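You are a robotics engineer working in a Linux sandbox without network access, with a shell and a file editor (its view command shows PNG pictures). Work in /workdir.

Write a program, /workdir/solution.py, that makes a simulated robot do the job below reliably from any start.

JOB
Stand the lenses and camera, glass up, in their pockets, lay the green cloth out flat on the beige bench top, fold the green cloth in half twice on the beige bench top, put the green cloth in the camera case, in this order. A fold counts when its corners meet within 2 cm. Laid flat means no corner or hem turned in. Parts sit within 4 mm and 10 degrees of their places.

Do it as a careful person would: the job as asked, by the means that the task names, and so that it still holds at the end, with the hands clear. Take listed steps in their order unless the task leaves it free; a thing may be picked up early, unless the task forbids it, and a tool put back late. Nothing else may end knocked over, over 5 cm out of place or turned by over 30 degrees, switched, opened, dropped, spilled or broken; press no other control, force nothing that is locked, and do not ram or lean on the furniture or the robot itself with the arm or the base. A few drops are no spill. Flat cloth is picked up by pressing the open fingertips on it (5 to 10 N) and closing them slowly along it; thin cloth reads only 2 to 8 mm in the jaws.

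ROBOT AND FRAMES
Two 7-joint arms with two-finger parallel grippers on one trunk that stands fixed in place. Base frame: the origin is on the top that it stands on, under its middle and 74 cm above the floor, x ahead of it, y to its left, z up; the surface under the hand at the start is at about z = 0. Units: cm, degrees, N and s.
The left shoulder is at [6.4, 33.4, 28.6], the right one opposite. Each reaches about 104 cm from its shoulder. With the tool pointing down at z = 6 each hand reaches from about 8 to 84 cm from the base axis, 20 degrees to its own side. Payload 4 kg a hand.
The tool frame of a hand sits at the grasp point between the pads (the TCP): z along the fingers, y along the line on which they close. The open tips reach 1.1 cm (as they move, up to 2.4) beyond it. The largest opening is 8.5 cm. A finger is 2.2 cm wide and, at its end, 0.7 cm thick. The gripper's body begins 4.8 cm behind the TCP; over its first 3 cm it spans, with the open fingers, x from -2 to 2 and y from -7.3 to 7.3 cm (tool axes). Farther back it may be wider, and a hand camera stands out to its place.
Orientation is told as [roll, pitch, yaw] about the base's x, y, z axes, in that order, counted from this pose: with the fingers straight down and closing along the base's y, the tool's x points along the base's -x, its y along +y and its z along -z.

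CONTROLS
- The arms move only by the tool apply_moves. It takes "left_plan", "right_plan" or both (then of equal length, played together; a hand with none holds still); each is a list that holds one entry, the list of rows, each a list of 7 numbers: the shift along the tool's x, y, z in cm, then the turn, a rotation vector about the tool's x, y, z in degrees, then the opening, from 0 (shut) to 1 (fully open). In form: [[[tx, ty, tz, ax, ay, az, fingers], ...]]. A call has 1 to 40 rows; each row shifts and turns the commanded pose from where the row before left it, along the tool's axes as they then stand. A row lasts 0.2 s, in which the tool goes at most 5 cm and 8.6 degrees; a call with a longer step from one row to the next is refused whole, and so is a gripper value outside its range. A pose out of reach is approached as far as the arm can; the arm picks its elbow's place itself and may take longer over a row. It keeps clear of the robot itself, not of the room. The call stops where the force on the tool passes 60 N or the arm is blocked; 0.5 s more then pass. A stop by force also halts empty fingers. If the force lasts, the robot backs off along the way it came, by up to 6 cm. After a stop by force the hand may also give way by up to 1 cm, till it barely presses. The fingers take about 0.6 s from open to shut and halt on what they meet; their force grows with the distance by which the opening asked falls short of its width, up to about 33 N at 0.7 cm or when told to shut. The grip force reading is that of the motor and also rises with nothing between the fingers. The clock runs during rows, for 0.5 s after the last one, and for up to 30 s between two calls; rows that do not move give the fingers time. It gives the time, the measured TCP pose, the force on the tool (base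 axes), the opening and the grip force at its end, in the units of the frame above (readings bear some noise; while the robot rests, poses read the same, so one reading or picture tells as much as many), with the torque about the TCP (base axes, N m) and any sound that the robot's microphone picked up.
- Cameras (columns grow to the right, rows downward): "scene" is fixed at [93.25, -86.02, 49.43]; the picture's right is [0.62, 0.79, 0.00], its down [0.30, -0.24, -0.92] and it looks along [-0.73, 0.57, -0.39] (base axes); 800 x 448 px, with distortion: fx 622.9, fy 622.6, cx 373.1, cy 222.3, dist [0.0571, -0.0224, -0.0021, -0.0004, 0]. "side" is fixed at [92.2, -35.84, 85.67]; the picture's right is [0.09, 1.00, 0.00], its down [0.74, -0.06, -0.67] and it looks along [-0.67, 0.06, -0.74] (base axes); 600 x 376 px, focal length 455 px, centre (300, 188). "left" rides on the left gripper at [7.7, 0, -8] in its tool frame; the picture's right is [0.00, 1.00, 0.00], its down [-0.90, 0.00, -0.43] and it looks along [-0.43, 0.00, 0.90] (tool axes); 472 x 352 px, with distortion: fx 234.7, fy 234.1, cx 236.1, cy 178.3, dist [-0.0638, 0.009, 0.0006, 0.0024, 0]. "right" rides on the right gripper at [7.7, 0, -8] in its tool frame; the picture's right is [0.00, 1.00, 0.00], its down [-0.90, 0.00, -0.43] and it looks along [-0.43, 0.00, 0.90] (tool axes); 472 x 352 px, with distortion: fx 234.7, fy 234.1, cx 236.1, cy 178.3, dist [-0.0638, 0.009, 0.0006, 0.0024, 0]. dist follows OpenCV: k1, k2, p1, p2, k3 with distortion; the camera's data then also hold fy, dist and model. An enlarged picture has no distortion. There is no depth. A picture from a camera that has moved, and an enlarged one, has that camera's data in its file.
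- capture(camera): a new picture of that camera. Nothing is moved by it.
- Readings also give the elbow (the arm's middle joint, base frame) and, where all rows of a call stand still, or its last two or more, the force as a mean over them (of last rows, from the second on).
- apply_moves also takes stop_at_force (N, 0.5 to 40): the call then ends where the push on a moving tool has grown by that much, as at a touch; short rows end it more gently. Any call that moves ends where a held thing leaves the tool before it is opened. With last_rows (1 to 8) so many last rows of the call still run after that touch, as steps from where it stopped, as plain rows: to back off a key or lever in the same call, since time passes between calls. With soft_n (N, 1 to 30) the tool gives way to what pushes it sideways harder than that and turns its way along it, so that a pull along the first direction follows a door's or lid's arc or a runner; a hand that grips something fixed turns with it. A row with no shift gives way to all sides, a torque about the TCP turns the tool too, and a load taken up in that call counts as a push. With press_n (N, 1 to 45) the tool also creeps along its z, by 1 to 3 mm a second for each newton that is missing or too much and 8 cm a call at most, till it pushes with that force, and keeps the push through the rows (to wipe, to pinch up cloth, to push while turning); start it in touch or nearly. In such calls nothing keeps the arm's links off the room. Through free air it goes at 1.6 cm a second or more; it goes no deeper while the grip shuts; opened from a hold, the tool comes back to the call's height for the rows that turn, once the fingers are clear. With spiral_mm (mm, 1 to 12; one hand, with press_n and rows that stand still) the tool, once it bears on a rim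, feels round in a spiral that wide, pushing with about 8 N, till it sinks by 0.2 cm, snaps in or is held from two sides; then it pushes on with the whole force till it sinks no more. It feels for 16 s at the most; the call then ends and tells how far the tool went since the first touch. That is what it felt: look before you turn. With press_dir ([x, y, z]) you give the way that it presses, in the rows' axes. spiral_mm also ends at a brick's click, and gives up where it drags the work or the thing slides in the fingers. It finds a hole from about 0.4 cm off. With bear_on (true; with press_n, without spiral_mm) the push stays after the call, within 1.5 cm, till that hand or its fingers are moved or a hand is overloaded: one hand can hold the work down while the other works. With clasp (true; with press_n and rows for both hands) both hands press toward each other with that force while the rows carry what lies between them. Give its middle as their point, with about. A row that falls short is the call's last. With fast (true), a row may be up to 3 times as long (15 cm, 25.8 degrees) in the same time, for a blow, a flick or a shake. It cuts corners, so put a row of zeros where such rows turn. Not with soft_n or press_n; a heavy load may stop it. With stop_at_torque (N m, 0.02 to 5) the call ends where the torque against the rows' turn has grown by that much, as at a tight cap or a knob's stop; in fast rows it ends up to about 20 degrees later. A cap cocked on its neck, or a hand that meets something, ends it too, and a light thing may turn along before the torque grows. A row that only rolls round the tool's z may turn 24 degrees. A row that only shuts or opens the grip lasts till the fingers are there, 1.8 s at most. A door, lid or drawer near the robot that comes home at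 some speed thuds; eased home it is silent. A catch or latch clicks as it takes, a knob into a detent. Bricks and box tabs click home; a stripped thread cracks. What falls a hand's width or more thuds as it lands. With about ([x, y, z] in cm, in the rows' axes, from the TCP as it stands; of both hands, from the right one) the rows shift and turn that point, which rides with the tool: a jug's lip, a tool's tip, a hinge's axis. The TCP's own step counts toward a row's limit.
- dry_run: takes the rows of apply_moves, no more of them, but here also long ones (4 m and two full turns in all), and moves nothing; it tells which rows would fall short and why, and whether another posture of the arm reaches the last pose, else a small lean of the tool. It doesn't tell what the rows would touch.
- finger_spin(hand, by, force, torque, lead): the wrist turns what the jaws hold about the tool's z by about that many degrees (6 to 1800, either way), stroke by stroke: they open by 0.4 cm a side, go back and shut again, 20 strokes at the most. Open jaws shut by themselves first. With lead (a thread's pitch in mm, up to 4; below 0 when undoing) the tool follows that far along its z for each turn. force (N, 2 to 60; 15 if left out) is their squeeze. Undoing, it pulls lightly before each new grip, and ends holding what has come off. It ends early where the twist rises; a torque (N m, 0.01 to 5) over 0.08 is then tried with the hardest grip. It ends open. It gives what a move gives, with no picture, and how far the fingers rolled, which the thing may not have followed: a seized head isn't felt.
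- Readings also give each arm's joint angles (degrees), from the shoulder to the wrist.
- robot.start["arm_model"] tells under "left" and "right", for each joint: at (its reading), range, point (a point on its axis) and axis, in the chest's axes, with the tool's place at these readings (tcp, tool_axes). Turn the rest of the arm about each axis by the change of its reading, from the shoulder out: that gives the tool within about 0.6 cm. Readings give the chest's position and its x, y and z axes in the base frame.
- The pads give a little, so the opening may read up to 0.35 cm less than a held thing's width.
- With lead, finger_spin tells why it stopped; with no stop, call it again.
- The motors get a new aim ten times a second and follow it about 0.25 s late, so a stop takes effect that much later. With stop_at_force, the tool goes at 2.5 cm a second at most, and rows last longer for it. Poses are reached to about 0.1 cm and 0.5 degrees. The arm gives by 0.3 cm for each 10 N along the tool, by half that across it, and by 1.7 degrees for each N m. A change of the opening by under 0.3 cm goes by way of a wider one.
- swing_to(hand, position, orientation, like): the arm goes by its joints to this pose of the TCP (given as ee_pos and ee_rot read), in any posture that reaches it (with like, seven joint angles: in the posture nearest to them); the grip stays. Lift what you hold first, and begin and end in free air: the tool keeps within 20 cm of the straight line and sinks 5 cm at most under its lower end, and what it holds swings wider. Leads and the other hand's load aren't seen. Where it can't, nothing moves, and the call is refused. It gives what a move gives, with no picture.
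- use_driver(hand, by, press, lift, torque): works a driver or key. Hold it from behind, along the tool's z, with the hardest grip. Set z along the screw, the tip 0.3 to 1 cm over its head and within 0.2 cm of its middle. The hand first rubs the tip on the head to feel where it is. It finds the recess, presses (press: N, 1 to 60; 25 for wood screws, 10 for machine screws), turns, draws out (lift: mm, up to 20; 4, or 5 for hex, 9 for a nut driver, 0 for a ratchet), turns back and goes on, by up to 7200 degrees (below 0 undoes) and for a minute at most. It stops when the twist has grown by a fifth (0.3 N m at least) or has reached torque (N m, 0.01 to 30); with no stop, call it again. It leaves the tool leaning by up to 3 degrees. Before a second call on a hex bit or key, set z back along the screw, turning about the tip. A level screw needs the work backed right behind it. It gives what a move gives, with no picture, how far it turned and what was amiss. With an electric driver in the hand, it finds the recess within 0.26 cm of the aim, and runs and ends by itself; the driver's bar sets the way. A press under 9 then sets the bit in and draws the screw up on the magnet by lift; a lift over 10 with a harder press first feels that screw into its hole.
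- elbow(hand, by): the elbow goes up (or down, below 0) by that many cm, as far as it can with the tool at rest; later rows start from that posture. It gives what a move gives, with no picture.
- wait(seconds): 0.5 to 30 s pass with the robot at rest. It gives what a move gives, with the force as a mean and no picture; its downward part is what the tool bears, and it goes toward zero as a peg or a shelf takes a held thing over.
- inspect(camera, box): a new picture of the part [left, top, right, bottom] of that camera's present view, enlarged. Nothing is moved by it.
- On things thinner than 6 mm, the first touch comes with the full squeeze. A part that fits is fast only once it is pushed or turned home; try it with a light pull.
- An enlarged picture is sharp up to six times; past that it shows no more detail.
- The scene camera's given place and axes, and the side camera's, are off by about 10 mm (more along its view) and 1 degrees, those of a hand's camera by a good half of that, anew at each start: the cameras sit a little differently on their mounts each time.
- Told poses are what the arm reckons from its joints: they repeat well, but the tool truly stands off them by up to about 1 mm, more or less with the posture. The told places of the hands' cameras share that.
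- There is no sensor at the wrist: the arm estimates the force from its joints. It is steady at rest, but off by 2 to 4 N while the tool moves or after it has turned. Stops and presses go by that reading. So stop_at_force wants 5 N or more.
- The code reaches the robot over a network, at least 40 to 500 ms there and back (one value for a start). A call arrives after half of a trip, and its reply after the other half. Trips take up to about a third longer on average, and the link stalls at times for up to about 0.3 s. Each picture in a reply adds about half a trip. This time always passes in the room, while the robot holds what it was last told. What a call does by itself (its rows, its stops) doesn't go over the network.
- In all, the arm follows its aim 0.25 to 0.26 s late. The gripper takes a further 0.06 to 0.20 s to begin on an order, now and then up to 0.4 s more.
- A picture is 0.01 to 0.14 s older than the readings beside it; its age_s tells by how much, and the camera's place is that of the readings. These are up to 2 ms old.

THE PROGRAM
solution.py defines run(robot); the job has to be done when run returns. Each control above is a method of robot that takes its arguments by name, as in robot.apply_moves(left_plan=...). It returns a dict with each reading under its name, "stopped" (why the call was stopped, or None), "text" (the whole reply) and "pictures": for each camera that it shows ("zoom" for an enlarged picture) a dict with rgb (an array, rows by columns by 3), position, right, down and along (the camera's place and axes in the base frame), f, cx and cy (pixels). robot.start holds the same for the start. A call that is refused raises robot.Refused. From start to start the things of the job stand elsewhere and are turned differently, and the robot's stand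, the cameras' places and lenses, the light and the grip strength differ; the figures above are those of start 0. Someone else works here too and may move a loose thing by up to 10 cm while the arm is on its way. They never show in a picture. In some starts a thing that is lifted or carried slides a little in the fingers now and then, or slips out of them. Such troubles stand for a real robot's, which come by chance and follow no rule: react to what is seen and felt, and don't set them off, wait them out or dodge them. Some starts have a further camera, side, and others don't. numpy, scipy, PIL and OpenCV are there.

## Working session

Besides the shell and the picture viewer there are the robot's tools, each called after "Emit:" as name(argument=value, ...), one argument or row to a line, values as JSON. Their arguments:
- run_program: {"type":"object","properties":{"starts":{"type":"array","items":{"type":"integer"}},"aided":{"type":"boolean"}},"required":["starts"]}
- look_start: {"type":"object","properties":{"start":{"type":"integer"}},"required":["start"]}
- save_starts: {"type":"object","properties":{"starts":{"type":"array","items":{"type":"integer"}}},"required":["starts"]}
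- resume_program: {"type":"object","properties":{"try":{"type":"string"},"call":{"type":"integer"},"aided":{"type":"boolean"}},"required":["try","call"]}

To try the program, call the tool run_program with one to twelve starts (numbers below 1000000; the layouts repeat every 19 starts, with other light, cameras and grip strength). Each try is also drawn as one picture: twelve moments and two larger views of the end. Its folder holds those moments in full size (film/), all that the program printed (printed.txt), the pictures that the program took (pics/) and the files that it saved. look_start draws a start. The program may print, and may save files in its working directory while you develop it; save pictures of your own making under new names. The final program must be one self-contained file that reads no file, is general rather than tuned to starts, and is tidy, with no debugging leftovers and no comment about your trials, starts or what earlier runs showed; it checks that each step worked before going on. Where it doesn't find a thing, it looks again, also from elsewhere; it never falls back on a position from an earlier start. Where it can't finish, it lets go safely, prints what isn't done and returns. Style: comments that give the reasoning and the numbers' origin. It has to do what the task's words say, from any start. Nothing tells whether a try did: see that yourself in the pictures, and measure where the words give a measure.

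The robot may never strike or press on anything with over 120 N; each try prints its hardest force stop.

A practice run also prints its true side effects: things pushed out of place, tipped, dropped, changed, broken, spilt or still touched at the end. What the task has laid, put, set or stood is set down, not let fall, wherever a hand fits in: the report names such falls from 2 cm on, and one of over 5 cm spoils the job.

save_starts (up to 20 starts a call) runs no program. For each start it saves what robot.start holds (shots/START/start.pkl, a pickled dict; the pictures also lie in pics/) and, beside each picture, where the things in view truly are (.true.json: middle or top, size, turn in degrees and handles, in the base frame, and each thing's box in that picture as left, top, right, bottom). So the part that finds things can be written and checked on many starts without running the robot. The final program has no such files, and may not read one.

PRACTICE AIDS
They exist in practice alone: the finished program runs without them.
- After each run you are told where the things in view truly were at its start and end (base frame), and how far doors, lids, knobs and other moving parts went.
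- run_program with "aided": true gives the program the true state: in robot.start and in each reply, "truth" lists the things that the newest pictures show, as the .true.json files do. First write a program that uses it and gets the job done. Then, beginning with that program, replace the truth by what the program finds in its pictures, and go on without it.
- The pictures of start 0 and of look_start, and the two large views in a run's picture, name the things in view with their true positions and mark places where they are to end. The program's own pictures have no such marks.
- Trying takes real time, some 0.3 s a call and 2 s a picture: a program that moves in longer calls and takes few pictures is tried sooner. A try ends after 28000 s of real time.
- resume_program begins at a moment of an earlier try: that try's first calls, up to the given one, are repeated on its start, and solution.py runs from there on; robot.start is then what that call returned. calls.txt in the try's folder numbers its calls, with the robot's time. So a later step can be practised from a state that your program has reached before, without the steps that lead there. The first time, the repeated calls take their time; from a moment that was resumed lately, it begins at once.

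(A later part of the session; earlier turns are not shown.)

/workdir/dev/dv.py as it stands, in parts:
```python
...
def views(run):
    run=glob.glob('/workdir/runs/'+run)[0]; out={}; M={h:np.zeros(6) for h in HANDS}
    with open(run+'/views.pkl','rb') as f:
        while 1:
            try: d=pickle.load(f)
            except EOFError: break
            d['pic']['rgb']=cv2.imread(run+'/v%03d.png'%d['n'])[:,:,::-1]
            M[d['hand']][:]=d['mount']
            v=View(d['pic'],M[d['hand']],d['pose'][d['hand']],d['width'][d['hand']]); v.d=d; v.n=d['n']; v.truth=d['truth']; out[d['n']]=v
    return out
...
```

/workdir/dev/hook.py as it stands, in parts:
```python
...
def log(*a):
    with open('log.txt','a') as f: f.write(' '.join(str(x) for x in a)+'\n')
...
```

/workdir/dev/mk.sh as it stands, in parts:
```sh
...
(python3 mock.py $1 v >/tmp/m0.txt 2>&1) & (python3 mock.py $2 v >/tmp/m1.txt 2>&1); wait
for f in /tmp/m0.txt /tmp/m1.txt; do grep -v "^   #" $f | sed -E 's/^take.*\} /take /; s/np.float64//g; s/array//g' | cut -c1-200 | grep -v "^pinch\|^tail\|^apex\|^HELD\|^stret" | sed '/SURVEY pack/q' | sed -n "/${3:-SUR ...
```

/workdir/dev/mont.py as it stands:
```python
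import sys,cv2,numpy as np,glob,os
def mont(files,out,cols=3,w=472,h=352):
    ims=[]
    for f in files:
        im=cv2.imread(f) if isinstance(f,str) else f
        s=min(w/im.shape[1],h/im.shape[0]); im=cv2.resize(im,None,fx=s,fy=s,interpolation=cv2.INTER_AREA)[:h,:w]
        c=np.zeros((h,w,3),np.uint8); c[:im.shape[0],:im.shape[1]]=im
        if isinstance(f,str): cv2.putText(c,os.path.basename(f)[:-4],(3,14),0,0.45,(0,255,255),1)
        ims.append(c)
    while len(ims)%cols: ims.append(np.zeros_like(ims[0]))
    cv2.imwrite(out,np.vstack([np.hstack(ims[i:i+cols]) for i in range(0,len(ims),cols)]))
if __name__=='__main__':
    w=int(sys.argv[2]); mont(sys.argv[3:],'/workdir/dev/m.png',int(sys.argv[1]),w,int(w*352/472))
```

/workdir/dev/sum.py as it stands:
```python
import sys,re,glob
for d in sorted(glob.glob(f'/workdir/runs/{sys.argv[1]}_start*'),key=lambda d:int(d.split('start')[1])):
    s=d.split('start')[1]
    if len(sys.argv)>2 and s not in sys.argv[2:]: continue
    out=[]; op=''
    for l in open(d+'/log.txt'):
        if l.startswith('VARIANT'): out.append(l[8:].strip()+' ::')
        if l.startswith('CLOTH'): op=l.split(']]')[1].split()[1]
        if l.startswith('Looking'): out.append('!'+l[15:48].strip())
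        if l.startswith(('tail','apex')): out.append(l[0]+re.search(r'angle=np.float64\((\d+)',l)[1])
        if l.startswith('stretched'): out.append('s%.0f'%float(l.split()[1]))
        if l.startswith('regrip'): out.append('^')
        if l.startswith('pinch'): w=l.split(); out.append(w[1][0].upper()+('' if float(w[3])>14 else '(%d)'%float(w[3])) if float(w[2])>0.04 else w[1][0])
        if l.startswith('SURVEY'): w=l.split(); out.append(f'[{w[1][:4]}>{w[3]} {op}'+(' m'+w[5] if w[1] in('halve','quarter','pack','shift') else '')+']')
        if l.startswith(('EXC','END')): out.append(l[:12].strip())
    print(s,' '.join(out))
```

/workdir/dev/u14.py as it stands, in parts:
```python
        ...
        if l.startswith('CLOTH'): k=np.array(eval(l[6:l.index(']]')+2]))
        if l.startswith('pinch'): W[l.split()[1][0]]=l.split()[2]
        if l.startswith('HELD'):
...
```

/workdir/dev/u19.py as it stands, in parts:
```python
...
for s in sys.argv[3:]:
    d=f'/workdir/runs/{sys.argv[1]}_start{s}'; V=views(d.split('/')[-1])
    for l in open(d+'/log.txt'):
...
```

Emit:
run_program(
  starts=[86,87,88,89,90,91,92,93,94,95,96,97],
  aided=true,
)

```text
start 86: the program ran to its end; ended at 310 s after 118 calls; force stops 0; side effects: none; picture: runs/020_start86/film.png
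truly, at the start (base frame, cm): silver lens middle [47.6, 13.6, 2.4], turned -94.0 degrees; black lens middle [38.4, 7.1, 3.6], turned 174.0 degrees; gold lens middle [52.4, 10.8, 3.0], turned -122.0 degrees; blue camera middle [33.6, 14.6, 2.4], turned -169.0 degrees; green cloth middle [24.9, -75.2, 1.8], its own corners [[23.6, -84.9, 0.1], [15.5, -78.7, 0.1], [34.7, -73.0, 0.1], [26.4, -82.2, 0.2]], 24% lying open; beige bench top top [16.5, -19.5, 0.0], turned 90.0 degrees; camera case top [39.9, -9.0, 1.3], turned 90.0 degrees; camera kit board middle [36.5, -4.5, 0.5], turned 90.0 degrees; camera case middle [36.5, -9.0, 2.2], turned 90.0 degrees
truly, at the end (base frame, cm): silver lens middle [47.6, 13.6, 2.4], turned -94.0 degrees; black lens middle [38.4, 7.1, 3.6], turned 174.0 degrees; gold lens middle [52.4, 10.8, 3.0], turned -122.0 degrees; blue camera middle [33.6, 14.6, 2.4], turned -169.0 degrees; green cloth middle [46.7, -46.8, 0.1], its own corners [[59.3, -32.0, -1.3], [49.0, -64.7, 0.2], [48.9, -66.4, 0.1], [58.9, -32.4, -1.7]], 51% lying open; beige bench top top [16.5, -19.5, 0.0], turned 90.0 degrees; camera case top [39.9, -9.0, 1.3], turned 90.0 degrees; camera kit board middle [36.5, -4.5, 0.5], turned 90.0 degrees; camera case middle [36.5, -9.0, 2.2], turned 90.0 degrees

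start 87: the program ran to its end; ended at 370 s after 145 calls; force stops 0; side effects: none; picture: runs/020_start87/film.png
truly, at the start (base frame, cm): silver lens middle [39.0, 8.5, 2.8], turned 85.0 degrees; black lens middle [25.1, 7.3, 3.6], turned 90.0 degrees; gold lens middle [48.8, 11.4, 3.0], turned -37.0 degrees; blue camera middle [28.1, 22.4, 2.0], turned -46.0 degrees; green cloth middle [27.0, -72.6, 2.0], its own corners [[26.6, -82.0, 0.1], [17.3, -76.5, 0.1], [34.3, -68.1, 0.1], [28.8, -77.9, 1.4]], 24% lying open; beige bench top top [16.5, -19.5, 0.0], turned 90.0 degrees; camera case top [39.9, -9.0, 1.3], turned 90.0 degrees; camera kit board middle [36.5, -4.5, 0.5], turned 90.0 degrees; camera case middle [36.5, -9.0, 2.2], turned 90.0 degrees
truly, at the end (base frame, cm): silver lens middle [39.0, 8.5, 2.8], turned 85.0 degrees; black lens middle [25.1, 7.3, 3.6], turned 90.0 degrees; gold lens middle [48.8, 11.4, 3.0], turned -37.0 degrees; blue camera middle [28.1, 22.4, 2.0], turned -46.0 degrees; green cloth middle [45.0, -32.0, 0.3], its own corners [[52.7, -41.3, 0.1], [51.6, -40.4, 0.1], [53.8, -40.1, 0.1], [54.4, -40.1, 0.3]], 27% lying open; beige bench top top [16.5, -19.5, 0.0], turned 90.0 degrees; camera case top [39.9, -9.0, 1.3], turned 90.0 degrees; camera kit board middle [36.5, -4.5, 0.5], turned 90.0 degrees; camera case middle [36.5, -9.0, 2.2], turned 90.0 degrees

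start 88: the program ran to its end; ended at 368 s after 150 calls; force stops 0; side effects: none; picture: runs/020_start88/film.png
truly, at the start (base frame, cm): silver lens middle [54.5, 43.1, 1.9], turned 120.0 degrees; black lens middle [25.1, 37.3, 3.6], turned 90.0 degrees; gold lens middle [35.1, 43.8, 2.1], turned -87.0 degrees; blue camera middle [42.2, 43.6, 2.5], turned -40.0 degrees; green cloth middle [28.9, -43.8, 1.8], its own corners [[25.2, -51.5, 0.1], [18.7, -43.2, 0.5], [36.4, -43.7, 1.6], [31.0, -51.4, 0.1]], 22% lying open; beige bench top top [16.5, 10.5, 0.0], turned 90.0 degrees; camera case top [39.9, 21.0, 1.3], turned 90.0 degrees; camera kit board middle [36.5, 25.5, 0.5], turned 90.0 degrees; camera case middle [36.5, 21.0, 2.2], turned 90.0 degrees
truly, at the end (base frame, cm): silver lens middle [54.5, 43.1, 1.9], turned 120.0 degrees; black lens middle [25.1, 37.3, 3.6], turned 90.0 degrees; gold lens middle [35.1, 43.8, 2.1], turned -87.0 degrees; blue camera middle [42.2, 43.6, 2.5], turned -40.0 degrees; green cloth middle [44.2, -24.7, 0.3], its own corners [[53.2, -31.8, 0.6], [50.6, -33.6, 0.2], [52.9, -32.8, 1.0], [53.4, -31.6, 0.5]], 26% lying open; beige bench top top [16.5, 10.5, 0.0], turned 90.0 degrees; camera case top [39.9, 21.0, 1.3], turned 90.0 degrees; camera case middle [36.5, 21.0, 2.2], turned 90.0 degrees; camera kit board middle [36.5, 25.5, 0.5], turned 90.0 degrees

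start 89: the program ran to its end; ended at 421 s after 165 calls; force stops 0; side effects: none; picture: runs/020_start89/film.png
truly, at the start (base frame, cm): silver lens middle [43.8, 13.5, 2.4], turned 6.0 degrees; black lens middle [47.2, 5.7, 3.6], turned 176.0 degrees; gold lens middle [51.5, 10.7, 3.0], turned 46.0 degrees; blue camera middle [29.3, 22.9, 2.0], turned -13.0 degrees; green cloth middle [28.2, -78.8, 2.0], its own corners [[24.3, -89.9, 0.1], [18.5, -78.2, 0.2], [39.1, -76.5, 1.3], [33.1, -85.4, 0.3]], 20% lying open; beige bench top top [16.5, -19.5, 0.0], turned 90.0 degrees; camera case top [39.9, -9.0, 1.3], turned 90.0 degrees; camera kit board middle [36.5, -4.5, 0.5], turned 90.0 degrees; camera case middle [36.5, -9.0, 2.2], turned 90.0 degrees
truly, at the end (base frame, cm): silver lens middle [43.8, 13.5, 2.4], turned 6.0 degrees; black lens middle [47.2, 5.7, 3.6], turned 176.0 degrees; gold lens middle [51.5, 10.7, 3.0], turned 46.0 degrees; blue camera middle [29.3, 22.9, 2.0], turned -13.0 degrees; green cloth middle [34.8, -39.2, 0.5], its own corners [[53.1, -35.4, 0.1], [25.3, -54.8, 0.1], [25.5, -54.3, 0.1], [51.5, -32.3, 0.2]], 45% lying open; beige bench top top [16.5, -19.5, 0.0], turned 90.0 degrees; camera case top [39.9, -9.0, 1.3], turned 90.0 degrees; camera kit board middle [36.5, -4.5, 0.5], turned 90.0 degrees; camera case middle [36.5, -9.0, 2.2], turned 90.0 degrees

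start 90: the program ran to its end; ended at 421 s after 175 calls; force stops 0; side effects: none; picture: runs/020_start90/film.png
truly, at the start (base frame, cm): silver lens middle [37.6, 44.4, 1.9], turned 56.0 degrees; black lens middle [35.5, 51.7, 2.7], turned -39.0 degrees; gold lens middle [55.9, 33.6, 2.1], turned -157.0 degrees; blue camera middle [29.3, 36.7, 2.9], turned -99.0 degrees; green cloth middle [22.5, -39.7, 1.8], its own corners [[22.8, -47.0, 0.1], [13.5, -44.0, 0.1], [30.1, -31.0, 0.1], [26.9, -45.6, 0.2]], 24% lying open; beige bench top top [16.5, 10.5, 0.0], turned 90.0 degrees; camera case top [39.9, 21.0, 1.3], turned 90.0 degrees; camera kit board middle [36.5, 25.5, 0.5], turned 90.0 degrees; camera case middle [36.5, 21.0, 2.2], turned 90.0 degrees
truly, at the end (base frame, cm): silver lens middle [37.6, 44.4, 1.9], turned 56.0 degrees; black lens middle [35.5, 51.7, 2.7], turned -39.0 degrees; gold lens middle [55.9, 33.6, 2.1], turned -157.0 degrees; blue camera middle [29.3, 36.7, 2.9], turned -99.0 degrees; green cloth middle [39.9, 21.1, 1.6], its own corners [[47.6, 13.1, 2.0], [47.3, 12.1, 1.4], [47.8, 11.9, 1.7], [48.2, 13.0, 1.9]], 26% lying open; beige bench top top [16.5, 10.5, 0.0], turned 90.0 degrees; camera case top [39.9, 21.0, 1.3], turned 90.0 degrees; camera kit board middle [36.5, 25.5, 0.5], turned 90.0 degrees; camera case middle [36.5, 21.0, 2.2], turned 90.0 degrees

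start 91: the program ran to its end; ended at 462 s after 198 calls; force stops 0; side effects: none; picture: runs/020_start91/film.png
truly, at the start (base frame, cm): silver lens middle [40.5, 16.1, 1.8], turned -5.0 degrees; black lens middle [48.2, 15.6, 1.4], turned 178.0 degrees; gold lens middle [31.3, 18.9, 2.1], turned -9.0 degrees; blue camera middle [47.0, 6.6, 2.9], turned -83.0 degrees; green cloth middle [24.3, -77.2, 1.7], its own corners [[18.1, -83.1, 0.1], [13.9, -72.8, 0.4], [39.1, -76.5, 0.3], [22.7, -84.1, 0.9]], 24% lying open; beige bench top top [16.5, -19.5, 0.0], turned 90.0 degrees; camera case top [39.9, -9.0, 1.3], turned 90.0 degrees; camera kit board middle [36.5, -4.5, 0.5], turned 90.0 degrees; camera case middle [36.5, -9.0, 2.2], turned 90.0 degrees
truly, at the end (base frame, cm): silver lens middle [40.5, 16.1, 1.8], turned -5.0 degrees; black lens middle [48.2, 15.6, 1.4], turned 178.0 degrees; gold lens middle [31.3, 18.9, 2.1], turned -9.0 degrees; blue camera middle [47.0, 6.6, 2.9], turned -83.0 degrees; green cloth middle [40.0, -8.1, 1.6], its own corners [[48.8, -16.5, 2.5], [48.1, -16.0, 1.5], [48.6, -17.1, 1.4], [46.7, -16.9, 2.2]], 26% lying open; beige bench top top [16.5, -19.5, 0.0], turned 90.0 degrees; camera case top [39.9, -9.0, 1.3], turned 90.0 degrees; camera kit board middle [36.5, -4.5, 0.5], turned 90.0 degrees; camera case middle [36.5, -9.0, 2.2], turned 90.0 degrees

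start 92: the program ran to its end; ended at 382 s after 153 calls; force stops 0; side effects: none; picture: runs/020_start92/film.png
truly, at the start (base frame, cm): silver lens middle [52.8, 6.8, 2.8], turned -36.0 degrees; black lens middle [55.6, 14.6, 2.7], turned 106.0 degrees; gold lens middle [39.6, 18.0, 2.1], turned 3.0 degrees; blue camera middle [46.3, 11.4, 2.9], turned 93.0 degrees; green cloth middle [18.4, -73.6, 1.9], its own corners [[19.6, -81.5, 0.1], [9.5, -78.8, 0.7], [25.3, -67.5, 0.1], [24.6, -78.9, 0.1]], 23% lying open; beige bench top top [16.5, -19.5, 0.0], turned 90.0 degrees; camera case top [39.9, -9.0, 1.3], turned 90.0 degrees; camera kit board middle [36.5, -4.5, 0.5], turned 90.0 degrees; camera case middle [36.5, -9.0, 2.2], turned 90.0 degrees
truly, at the end (base frame, cm): silver lens middle [52.8, 6.8, 2.8], turned -36.0 degrees; black lens middle [55.6, 14.6, 2.7], turned 106.0 degrees; gold lens middle [39.6, 18.0, 2.1], turned 3.0 degrees; blue camera middle [46.3, 11.4, 2.9], turned 93.0 degrees; green cloth middle [43.3, -32.6, 0.3], its own corners [[51.7, -41.0, 0.4], [49.1, -42.1, 0.1], [51.6, -41.4, 0.1], [51.7, -41.0, 0.1]], 26% lying open; beige bench top top [16.5, -19.5, 0.0], turned 90.0 degrees; camera case top [39.9, -9.0, 1.3], turned 90.0 degrees; camera kit board middle [36.5, -4.5, 0.5], turned 90.0 degrees; camera case middle [36.5, -9.0, 2.2], turned 90.0 degrees

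start 93: the program ran to its end; ended at 284 s after 122 calls; force stops 0; side effects: none; picture: runs/020_start93/film.png
truly, at the start (base frame, cm): silver lens middle [40.3, 7.3, 2.8], turned 90.0 degrees; black lens middle [34.3, 9.9, 3.6], turned -171.0 degrees; gold lens middle [51.9, 13.7, 2.1], turned 24.0 degrees; blue camera middle [44.2, 17.3, 2.0], turned 12.0 degrees; green cloth middle [23.0, -74.4, 2.1], its own corners [[22.7, -83.0, 0.1], [13.0, -77.3, 0.7], [31.6, -66.2, 0.1], [26.5, -80.3, 0.4]], 24% lying open; beige bench top top [16.5, -19.5, 0.0], turned 90.0 degrees; camera case top [39.9, -9.0, 1.3], turned 90.0 degrees; camera kit board middle [36.5, -4.5, 0.5], turned 90.0 degrees; camera case middle [36.5, -9.0, 2.2], turned 90.0 degrees
truly, at the end (base frame, cm): silver lens middle [40.3, 7.3, 2.8], turned 90.0 degrees; black lens middle [34.3, 9.9, 3.6], turned -171.0 degrees; gold lens middle [51.9, 13.7, 2.1], turned 24.0 degrees; blue camera middle [44.2, 17.3, 2.0], turned 12.0 degrees; green cloth middle [30.9, -47.6, 0.2], its own corners [[55.1, -57.4, 0.9], [21.0, -58.5, 1.0], [17.5, -27.1, 1.6], [20.8, -58.8, 0.8]], 50% lying open; beige bench top top [16.5, -19.5, 0.0], turned 90.0 degrees; camera case top [39.9, -9.0, 1.3], turned 90.0 degrees; camera kit board middle [36.5, -4.5, 0.5], turned 90.0 degrees; camera case middle [36.5, -9.0, 2.2], turned 90.0 degrees

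start 94: the program ran to its end; ended at 414 s after 168 calls; force stops 0; side effects: none; picture: runs/020_start94/film.png
truly, at the start (base frame, cm): silver lens middle [40.3, 37.3, 2.8], turned 90.0 degrees; black lens middle [46.7, 45.3, 1.4], turned -180.0 degrees; gold lens middle [35.1, 37.3, 3.0], turned 41.0 degrees; blue camera middle [24.5, 47.5, 2.0], turned -60.0 degrees; green cloth middle [18.5, -43.6, 1.7], its own corners [[18.5, -52.7, 0.1], [9.2, -46.3, 0.4], [28.7, -39.9, 0.1], [20.5, -50.8, 0.1]], 25% lying open; beige bench top top [16.5, 10.5, 0.0], turned 90.0 degrees; camera case top [39.9, 21.0, 1.3], turned 90.0 degrees; camera kit board middle [36.5, 25.5, 0.5], turned 90.0 degrees; camera case middle [36.5, 21.0, 2.2], turned 90.0 degrees
truly, at the end (base frame, cm): silver lens middle [40.3, 37.3, 2.8], turned 90.0 degrees; black lens middle [46.7, 45.3, 1.4], turned -180.0 degrees; gold lens middle [35.1, 37.3, 3.0], turned 41.0 degrees; blue camera middle [24.5, 47.5, 2.0], turned -60.0 degrees; green cloth middle [45.0, -24.5, 0.3], its own corners [[55.7, -30.8, 0.1], [52.6, -32.9, 0.1], [52.2, -33.6, 0.1], [53.2, -32.9, 0.1]], 27% lying open; beige bench top top [16.5, 10.5, 0.0], turned 90.0 degrees; camera case top [39.9, 21.0, 1.3], turned 90.0 degrees; camera case middle [36.5, 21.0, 2.2], turned 90.0 degrees; camera kit board middle [36.5, 25.5, 0.5], turned 90.0 degrees

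start 95: the program ran to its end; ended at 363 s after 156 calls; force stops 0; side effects: none; picture: runs/020_start95/film.png
truly, at the start (base frame, cm): silver lens middle [45.5, 8.2, 2.8], turned -157.0 degrees; black lens middle [30.3, 17.3, 2.7], turned -10.0 degrees; gold lens middle [51.9, 5.3, 3.0], turned 37.0 degrees; blue camera middle [50.6, 14.5, 2.0], turned 2.0 degrees; green cloth middle [27.1, -67.5, 1.6], its own corners [[22.1, -74.5, 0.1], [17.9, -68.2, 0.1], [40.0, -69.1, 0.1], [25.5, -75.7, 0.1]], 27% lying open; beige bench top top [16.5, -19.5, 0.0], turned 90.0 degrees; camera case top [39.9, -9.0, 1.3], turned 90.0 degrees; camera kit board middle [36.5, -4.5, 0.5], turned 90.0 degrees; camera case middle [36.5, -9.0, 2.2], turned 90.0 degrees
truly, at the end (base frame, cm): silver lens middle [45.5, 8.2, 2.8], turned -157.0 degrees; black lens middle [30.3, 17.3, 2.7], turned -10.0 degrees; gold lens middle [51.9, 5.3, 3.0], turned 37.0 degrees; blue camera middle [50.6, 14.5, 2.0], turned 2.0 degrees; green cloth middle [45.1, -32.1, 0.3], its own corners [[54.4, -39.9, 1.2], [54.2, -39.1, 0.7], [54.4, -39.5, 0.1], [51.2, -41.6, 0.8]], 27% lying open; beige bench top top [16.5, -19.5, 0.0], turned 90.0 degrees; camera case top [39.9, -9.0, 1.3], turned 90.0 degrees; camera kit board middle [36.5, -4.5, 0.5], turned 90.0 degrees; camera case middle [36.5, -9.0, 2.2], turned 90.0 degrees

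start 96: the program ran to its end; ended at 487 s after 200 calls; force stops 0; side effects: none; picture: runs/020_start96/film.png
truly, at the start (base frame, cm): silver lens middle [51.8, 7.2, 2.8], turned 45.0 degrees; black lens middle [33.1, 8.6, 3.6], turned 64.0 degrees; gold lens middle [43.8, 23.5, 2.1], turned -167.0 degrees; blue camera middle [40.0, 14.5, 2.0], turned 169.0 degrees; green cloth middle [28.1, -77.1, 1.7], its own corners [[29.9, -85.4, 0.1], [19.5, -80.7, 0.2], [36.5, -66.8, 0.1], [33.5, -82.6, 0.1]], 23% lying open; beige bench top top [16.5, -19.5, 0.0], turned 90.0 degrees; camera case top [39.9, -9.0, 1.3], turned 90.0 degrees; camera case middle [36.5, -9.0, 2.2], turned 90.0 degrees; camera kit board middle [36.5, -4.5, 0.5], turned 90.0 degrees
truly, at the end (base frame, cm): silver lens middle [51.8, 7.2, 2.8], turned 45.0 degrees; black lens middle [33.1, 8.6, 3.6], turned 64.0 degrees; gold lens middle [43.8, 23.5, 2.1], turned -167.0 degrees; blue camera middle [40.0, 14.5, 2.0], turned 169.0 degrees; green cloth middle [39.3, -9.3, 1.7], its own corners [[48.4, -17.4, 2.4], [45.6, -17.0, 2.4], [45.4, -19.8, 1.8], [46.7, -17.6, 2.3]], 27% lying open; beige bench top top [16.5, -19.5, 0.0], turned 90.0 degrees; camera case top [39.9, -9.0, 1.3], turned 90.0 degrees; camera kit board middle [36.5, -4.5, 0.5], turned 90.0 degrees; camera case middle [36.5, -9.0, 2.2], turned 90.0 degrees

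start 97: the program ran to its end; ended at 546 s after 194 calls; force stops 0; side effects: none; picture: runs/020_start97/film.png
truly, at the start (base frame, cm): silver lens middle [42.5, 14.3, 1.9], turned -89.0 degrees; black lens middle [38.0, 8.0, 3.6], turned -99.0 degrees; gold lens middle [54.9, 10.7, 2.1], turned 26.0 degrees; blue camera middle [34.6, 19.2, 2.0], turned 90.0 degrees; green cloth middle [24.6, -73.0, 1.5], its own corners [[24.4, -80.4, 0.1], [15.1, -78.6, 0.1], [33.2, -68.0, 0.1], [28.7, -79.7, 0.2]], 25% lying open; beige bench top top [16.5, -19.5, 0.0], turned 90.0 degrees; camera case top [39.9, -9.0, 1.3], turned 90.0 degrees; camera kit board middle [36.5, -4.5, 0.5], turned 90.0 degrees; camera case middle [36.5, -9.0, 2.2], turned 90.0 degrees
truly, at the end (base frame, cm): silver lens middle [42.5, 14.3, 1.9], turned -89.0 degrees; black lens middle [38.0, 8.0, 3.6], turned -99.0 degrees; gold lens middle [54.9, 10.7, 2.1], turned 26.0 degrees; blue camera middle [34.6, 19.2, 2.0], turned 90.0 degrees; green cloth middle [39.0, -7.8, 1.6], its own corners [[48.0, -15.2, 1.4], [46.6, -16.1, 2.4], [47.7, -16.6, 1.6], [47.4, -14.8, 1.6]], 26% lying open; beige bench top top [16.5, -19.5, 0.0], turned 90.0 degrees; camera case top [39.9, -9.0, 1.3], turned 90.0 degrees; camera kit board middle [36.5, -4.5, 0.5], turned 90.0 degrees; camera case middle [36.5, -9.0, 2.2], turned 90.0 degrees
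```

```bash
cd /workdir/dev; python3 sum.py 020
```

```text
86 [heap>0 0.24] 100 :: R t82 t85 L s40 a105 R s33 [shak>0 0.85] ^ ^ L r ^ ^ R [lay_>1 0.98] L R !stopped in row 17 (left hand): th [halv>0 0.51 m1.7]
87 [heap>0 0.24] 100 :: R t64 t69 L s40 a106 R R s33 [shak>0 0.93] ^ L r ^ R [lay_>1 0.98] L R [halv>2 0.5 m1.5] twice :: L(13) R [quar>0 0.27 m2.8]
88 [heap>0 0.22] 135 :: R t56 t63 L ^ ^ L L s40 a116 R s33 [shak>0 0.95] l R L [lay_>1 0.97] L R [halv>2 0.51 m1.8] wide :: ^ ^ ^ L R [quar>3 0.26 m3.5]
89 [heap>0 0.2] 135 :: R t96 l l l L s40 a109 R R s33 [shak>0 0.93] L R [lay_>1 0.97] L R [halv>2 0.51 m3.4] edge :: ^ ^ L R ^ L R ^ ^ R ^ R !the fingers get no firm hold of t [quar>0 0.45 m34.5]
90 [heap>0 0.24] 135 :: ^ R t91 t94 l L s40 a110 R ^ R s33 [shak>0 0.91] ^ ^ l R(13) l L [lay_>1 0.97] L R [halv>2 0.51 m1.1] hard :: ^ ^ L R [quar>3 0.25 m1.8] ^ L R(13) [pack>4 0.26 m1.4]
91 [heap>0 0.24] 135 :: R t97 l l l L s40 a113 R s31 [shak>0 0.93] L R [lay_>0 0.97] ^ ^ L R ^ L [lay_>1 0.98] L R [halv>2 0.51 m1.3] twice :: L R [quar>3 0.26 m2.6] ^ ^ L R [pack>4 0.26 m2.2]
92 [heap>0 0.23] 100 :: ^ R t93 t93 l L s40 a110 R R s33 [shak>0 0.9] ^ L R [lay_>1 0.97] ^ ^ L R [halv>2 0.51 m1.6] wide :: ^ ^ ^ L R ^ ^ R [quar>3 0.26 m2.8]
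93 [heap>0 0.24] 100 :: ^ R t75 t76 l ^ l l ^ l !the fingers get no firm hold of t [shak>0 0.23] 135 :: R t51 t61 ^ L s40 a107 ^ R s32 [shak>0 0.5]
94 [heap>0 0.25] 100 :: R t61 t63 t62 L s40 a109 R R s33 [shak>0 0.76] 135 :: R t64 L s40 a110 R R s33 [shak>1 0.98] L R [halv>2 0.51 m0.8] hard :: ^ L R [quar>0 0.27 m4.5]
95 [heap>0 0.27] 100 :: R t95 L s40 a97 R s33 [shak>1 0.98] L R [halv>2 0.51 m1.2] wide :: ^ ^ L R R [quar>3 0.26 m2.0] ^ ^ L R ^ ^ R ^ R ^ R !the fingers get no firm hold of t [pack>0 0.27 m3.9]
96 [heap>0 0.23] 100 :: R t93 t92 t93 L s40 a109 R R s33 [shak>0 0.84] ^ l r ^ l R L R [lay_>0 0.96] ^ L R [lay_>1 0.99] L R [halv>2 0.51 m1.3] edge :: ^ ^ L R [quar>3 0.25 m2.7] ^ ^ L R ^ ^ R [pack>0 0.27 m3.9]
97 [heap>0 0.25] 100 :: R t61 t61 L s40 a98 R s32 [shak>0 0.85] ^ ^ l R L ^ ^ l L [lay_>0 0.98] ^ L R [lay_>1 0.99] L R [halv>2 0.51 m0.6] hard :: ^ ^ L R [quar>3 0.26 m2.2] ^ ^ L R L [pack>4 0.26 m1.9]
```

```bash
cd /workdir/dev; sed -i "s/if l.startswith('pinch'): W/if l.startswith('VARIANT'): W['v']=l.split()[1]\n        if l.startswith('pinch'): W/" u14.py; python3 u14.py 020 quarter; python3 u14.py 020 pack; grep -h "^pulls\|^first" ../runs/020*/log.txt | sed 's/np.float64//g'; python3 u15.py 020; cat u20.py; python3 u20.py sha 020
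```

```text
87 halve top-bottom L [-0.2  0.7] R [-1.5  0.2] {'v': 'twice', 'r': '0.29', 'l': '0.29'}
      hang  len [ 14.6  16.4  16.5  14.0] along [ 2.5  0.8  1.2  1.9]
      laid  len [ 18.0  19.6  19.0  16.8] along [-0.8 -2.2 -2.1 -1.6] -> 2.8
88 halve top-bottom L [-0.1 -0.1] R [-1.6 -0.5] {'v': 'wide', 'r': '0.36', 'l': '0.29'}
      hang  len [ 14.6  14.9  14.7  12.2] along [ 0.8 -0.1  1.3  2.4]
      laid  len [ 17.9  18.1  17.6  15.3] along [-1.6 -1.8 -0.6  0.2] -> 3.5
89 halve top-bottom L [ 0.7  3.3] R [ 0.1  0.3] {'v': 'edge', 'r': '0.21', 'l': '0.32'}
      laid  len [ 17.4  14.0  17.5  17.8] along [-31.2 -31.6   2.3   2.7] -> 34.5
90 halve top-bottom L [-0.0  0.1] R [-1.0  0.3] {'v': 'hard', 'r': '0.29', 'l': '0.29'}
      hang  len [ 14.1  14.7  14.7  13.2] along [ 1.4  0.7  2.6  2.7]
      laid  len [ 17.6  17.9  17.8  16.3] along [ 0.1 -0.4 -0.2  0.4] -> 1.8
91 halve top-bottom L [ 0.2 -0.3] R [ 1.0  0.8] {'v': 'twice', 'r': '0.28', 'l': '0.28'}
      hang  len [ 14.7  16.4  14.0  14.5] along [ 1.8  1.5  1.5  2.4]
      laid  len [ 17.7  18.8  16.9  16.6] along [-0.6 -1.1 -0.9  0.1] -> 2.6
92 halve top-bottom L [-0.3 -0.3] R [-1.5  0.3] {'v': 'wide', 'r': '0.33', 'l': '0.29'}
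      hang  len [ 13.0  13.1  13.5  11.1] along [ 2.6  2.0  2.9  3.4]
      laid  len [ 18.1  18.1  18.0  15.6] along [-0.4 -0.4 -0.0  0.8] -> 2.8
94 halve top-bottom L [ 0.7  0.4] R [ 0.4  0.3] {'v': 'hard', 'r': '0.29', 'l': '0.29'}
      hang  len [ 14.5  17.5  14.8  14.4] along [ 2.1 -0.4  1.5  2.1]
      laid  len [ 17.7  20.1  17.1  16.7] along [-0.8 -3.0 -0.8 -0.1] -> 4.5
95 halve top-bottom L [ 0.8  0.0] R [ 0.4  0.0] {'v': 'wide', 'r': '0.36', 'l': '0.28'}
      hang  len [ 11.4  13.4  12.7  13.3] along [ 2.7  2.3  1.7  2.4]
      laid  len [ 16.5  18.2  17.5  17.6] along [-0.5 -1.3 -1.7 -1.2] -> 2.0
96 halve top-bottom L [ 1.2  0.3] R [ 0.5 -0.0] {'v': 'edge', 'r': '0.23', 'l': '0.27'}
      hang  len [ 10.8  10.5  14.7  14.3] along [ 3.4  4.2  0.6  2.3]
      laid  len [ 16.7  16.3  15.6  14.7] along [-0.3  0.6  0.2  1.4] -> 2.7
97 halve top-bottom L [ 0.6 -0.1] R [ 0.4  0.0] {'v': 'hard', 'r': '0.27', 'l': '0.27'}
      hang  len [ 13.7  15.3  14.3  14.4] along [ 2.6  3.0  1.5  3.2]
      laid  len [ 17.9  18.9  17.1  16.9] along [-1.5 -1.3 -1.0 -0.3] -> 2.2
90 laid  len [ 17.6  17.9  17.8  16.3] along [ 0.1 -0.4 -0.2  0.4] -> 1.8 {'v': 'hard', 'r': '0.4', 'l': '0.24'}
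      hang  len [ 14.4  15.1  15.0  14.6] along [ 2.3  3.0  4.2  3.6]
      laid  len [ 16.6  17.2  16.8  16.3] along [-0.6 -0.5  0.6  0.4] -> 1.4
91 laid  len [ 17.7  18.8  16.9  16.6] along [-0.6 -1.1 -0.9  0.1] -> 2.6 {'v': 'twice', 'r': '0.28', 'l': '0.28'}
      hang  len [ 14.5  16.3  15.7  16.0] along [ 1.9  2.1  1.6  2.9]
      laid  len [ 15.9  18.0  17.3  17.8] along [ 0.1 -0.3 -0.8  0.3] -> 2.2
95 laid  len [ 16.5  18.2  17.5  17.6] along [-0.5 -1.3 -1.7 -1.2] -> 2.0 {'v': 'wide', 'r': '0.2', 'l': '0.24'}
      laid  len [ 15.7  18.8  18.6  18.8] along [-0.1 -2.0 -2.8 -2.4] -> 3.9
96 laid  len [ 16.7  16.3  15.6  14.7] along [-0.3  0.6  0.2  1.4] -> 2.7 {'v': 'edge', 'r': '0.42', 'l': '0.27'}
      hang  len [ 13.0  15.2  12.9  12.9] along [ 2.8  2.2  0.1  4.4]
      laid  len [ 16.9  18.6  15.8  15.7] along [-0.6 -0.8 -1.1  1.7] -> 3.9
97 laid  len [ 17.9  18.9  17.1  16.9] along [-1.5 -1.3 -1.0 -0.3] -> 2.2 {'v': 'hard', 'r': '0.32', 'l': '0.27'}
      hang  len [ 13.4  14.8  14.1  15.2] along [ 0.6  1.1  1.6  2.5]
      laid  len [ 17.1  17.6  16.2  17.3] along [-1.1 -0.7  0.2  0.7] -> 1.9
pulls {225: (1.3), 135: (5.8)} [ 3.1 -8.8 -3.7]
pulls {225: (4.5), 135: (5.1)} [-1.5 -4.1 -1.8]
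first [(0.65, 9.4), (1.03, 31.1)]
pulls {225: (0.5), 135: (5.3)} [-0.4  0.   1.4]
pulls {225: (4.2), 135: (4.4)} [-2.2 -3.9 -1.4]
pulls {225: (3.2), 135: (5.3)} [-0.7 -7.7 -1.2]
pulls {225: (4.2), 135: (6.2)} [-0.9  1.  -3.8]
first [(0.59, 3.5), (1.01, 31.7)]
pulls {225: (2.5), 135: (4.8)} [ 2.9 -7.7  0.6]
pulls {225: (2.9), 135: (6.3)} [ 0.  -8.4 -1.9]
pulls {225: (3.9), 135: (5.1)} [-1.5 -2.   3.4]
pulls {225: (7.0), 135: (3.5)} [-3.7  2.1  4.3]
pulls {225: (4.7), 135: (3.6)} [-1.3 -1.8 -1.9]
pulls {225: (3.8), 135: (6.9)} [ 1.3 -8.4  2.1]
pulls {225: (6.9), 135: (9.4)} [  2.7 -12.4   0.2]
86 lay shear [-0.7 -0.2] pinchoff [-0.1  0.2]  | F-N L [-0.5  0.3] R [-1.6 -0.4] 1.7 sides [ 35.4  17.7  36.1  16.6]
87 lay shear [-1.1 -0.5] pinchoff [-0.2  0.2]  | F-N L [-0.2  0.7] R [-1.5  0.2] 1.5 sides [ 35.2  17.9  36.4  16.7]
88 lay shear [-0.7  0.8] pinchoff [ 0.1 -0.0]  | F-N L [-0.1 -0.1] R [-1.6 -0.5] 1.8 sides [ 35.3  18.1  36.4  17.4]
89 lay shear [-1.1 -0.4] pinchoff [-0.2  0.2]  | F-N L [ 0.7  3.3] R [ 0.1  0.3] 3.4 sides [ 35.9  17.7  36.1  18.5]
90 lay shear [-0.8  0.4] pinchoff [-0.1  0.0]  | F-N L [-0.0  0.1] R [-1.0  0.3] 1.1 sides [ 35.6  18.1  36.0  17.7]
91 lay shear [-0.1  1.1] pinchoff [ 0.2 -0.1]  | F-N L [ 0.2 -0.3] R [ 1.0  0.8] 1.3 sides [ 35.5  17.8  35.7  17.8]
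92 lay shear [-0.9 -0.4] pinchoff [-0.2  0.2]  | F-N L [-0.3 -0.3] R [-1.5  0.3] 1.6 sides [ 35.4  18.1  36.3  17.8]
94 sha shear [-0.1  0.7] pinchoff [ 0.2 -0.1]  | F-N L [ 0.7  0.4] R [ 0.4  0.3] 0.8 sides [ 35.3  18.0  36.1  17.9]
95 sha shear [-0.4  0.7] pinchoff [ 0.1 -0.1]  | F-N L [ 0.8  0.0] R [ 0.4  0.0] 1.2 sides [ 35.6  17.8  36.0  17.8]
96 lay shear [ 0.5  1.0] pinchoff [ 0.2 -0.2]  | F-N L [ 1.2  0.3] R [ 0.5 -0.0] 1.3 sides [ 35.6  17.8  36.0  17.7]
97 lay shear [ 0.2  0.3] pinchoff [ 0.1 -0.0]  | F-N L [ 0.6 -0.1] R [ 0.4  0.0] 0.6 sides [ 35.7  18.0  35.9  17.7]
from dv import *
import re,glob
ims=[]
for run in sys.argv[2:]:
  for d in sorted(glob.glob(f'/workdir/runs/{run}_start*')):
    V=None; s=d.split('start')[1]; st=0
    for l in open(d+'/log.txt'):
        m=re.match(r'\s+view (\d+)',l)
        if m: n=int(m[1])
        if l.startswith('stretched'): st=float(l.split()[1])
        if l.startswith('CLOTH'): k=np.array(eval(l[6:l.index(']]')+2])); op=l.split(']]')[1].split()[1]
        if l.startswith('SURVEY '+sys.argv[1]) and float(op)>.7:
            V=V or views(d.split('/')[-1])
            v=V[n]; im=v.rgb[:,:,::-1].copy(); r=cloth_rim(v); r=r[r[:,1]>r[:,1].max()-.4*np.ptp(r[:,1])]; lo,hi=r.min(0),r.max(0); h=(hi-lo)[0]/2+6; c=(lo+hi)/2; S=390/(2*h)
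            im=cv2.warpAffine(im,np.array([[S,0,195-S*c[0]],[0,S,80-S*c[1]]]),(390,170),flags=cv2.INTER_CUBIC)
            im=np.clip((im*(150/np.median(im[30:80,150:240,1]))-150)*1.8+170,0,255).astype(np.uint8)
            dots(im,(v.pixels(k)-c)*S+(195,80),(0,0,255),r=2); q=k[np.argsort(k[:,0])[:2]]; q=q[np.argsort(-q[:,1])]
            w=l.split(); cv2.putText(im,f'{s}>{w[3]} {op} s{st:.1f} z{q[0,2]} {q[1,2]}',(60,30),0,.55,(0,0,0),2); ims.append(im)
mont(ims[:40],'/workdir/dev/m.png',4,390,170)
```

View /workdir/dev/m.png

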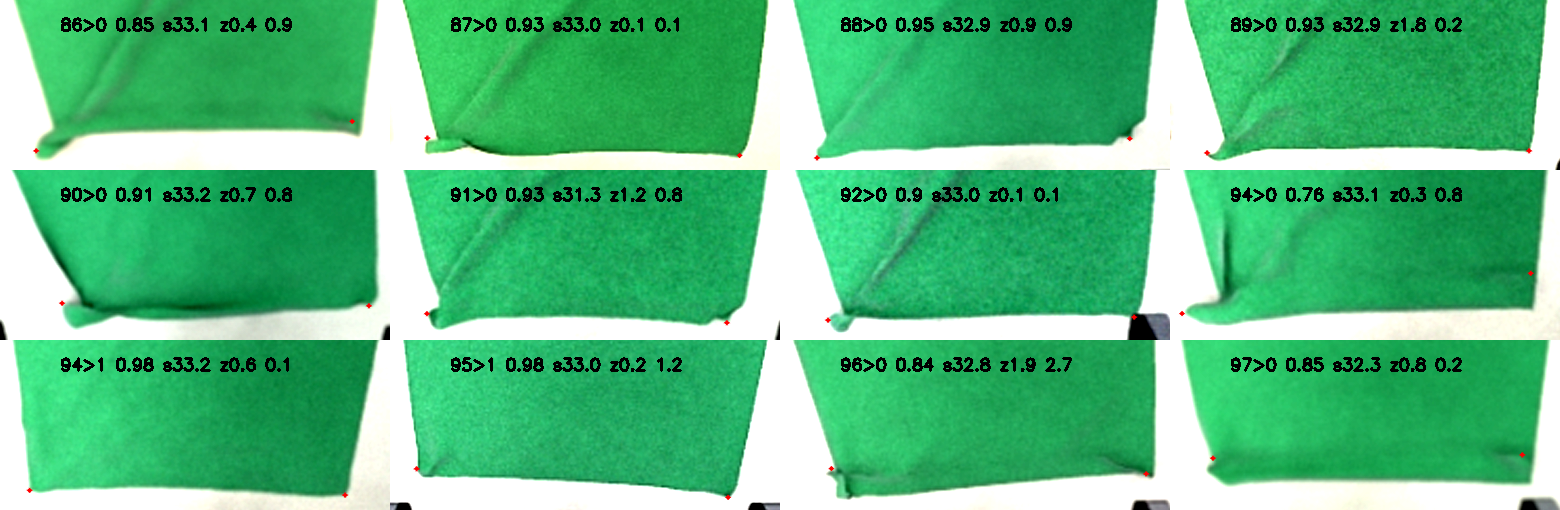

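```bash
cd /workdir/dev; cat > u21.py <<'E'
# zoom views between VARIANT (fold 2) and the next SURVEY
from dv import *
import re,glob
ims=[]
for s in sys.argv[2:]:
    d=f'/workdir/runs/{sys.argv[1]}_start{s}'; on=None; prev=''
    for l in open(d+'/log.txt'):
        if l.startswith('VARIANT') and l.split()[1][0].isalpha(): on=l.split()[1]
        if l.startswith('SURVEY'): on=None
        m=re.match(r'\s+view (\d+)',l)
        if m and on and prev.startswith(('pinch','first','peek')):
            im=cv2.imread(d+'/v%03d.png'%int(m[1])); im=np.clip(im*(140/np.percentile(im[:,:,1],60)),0,255).astype(np.uint8)
            cv2.putText(im,f'{s} {on} {prev[:22]}',(10,25),0,.7,(255,255,255),2); ims.append(im)
        prev=l
mont(ims[:16],'/workdir/dev/m.png',4,400,298)
E
python3 u21.py 020 87 91 88 92 95 90 94 97 96
```

```text
(no output)
```

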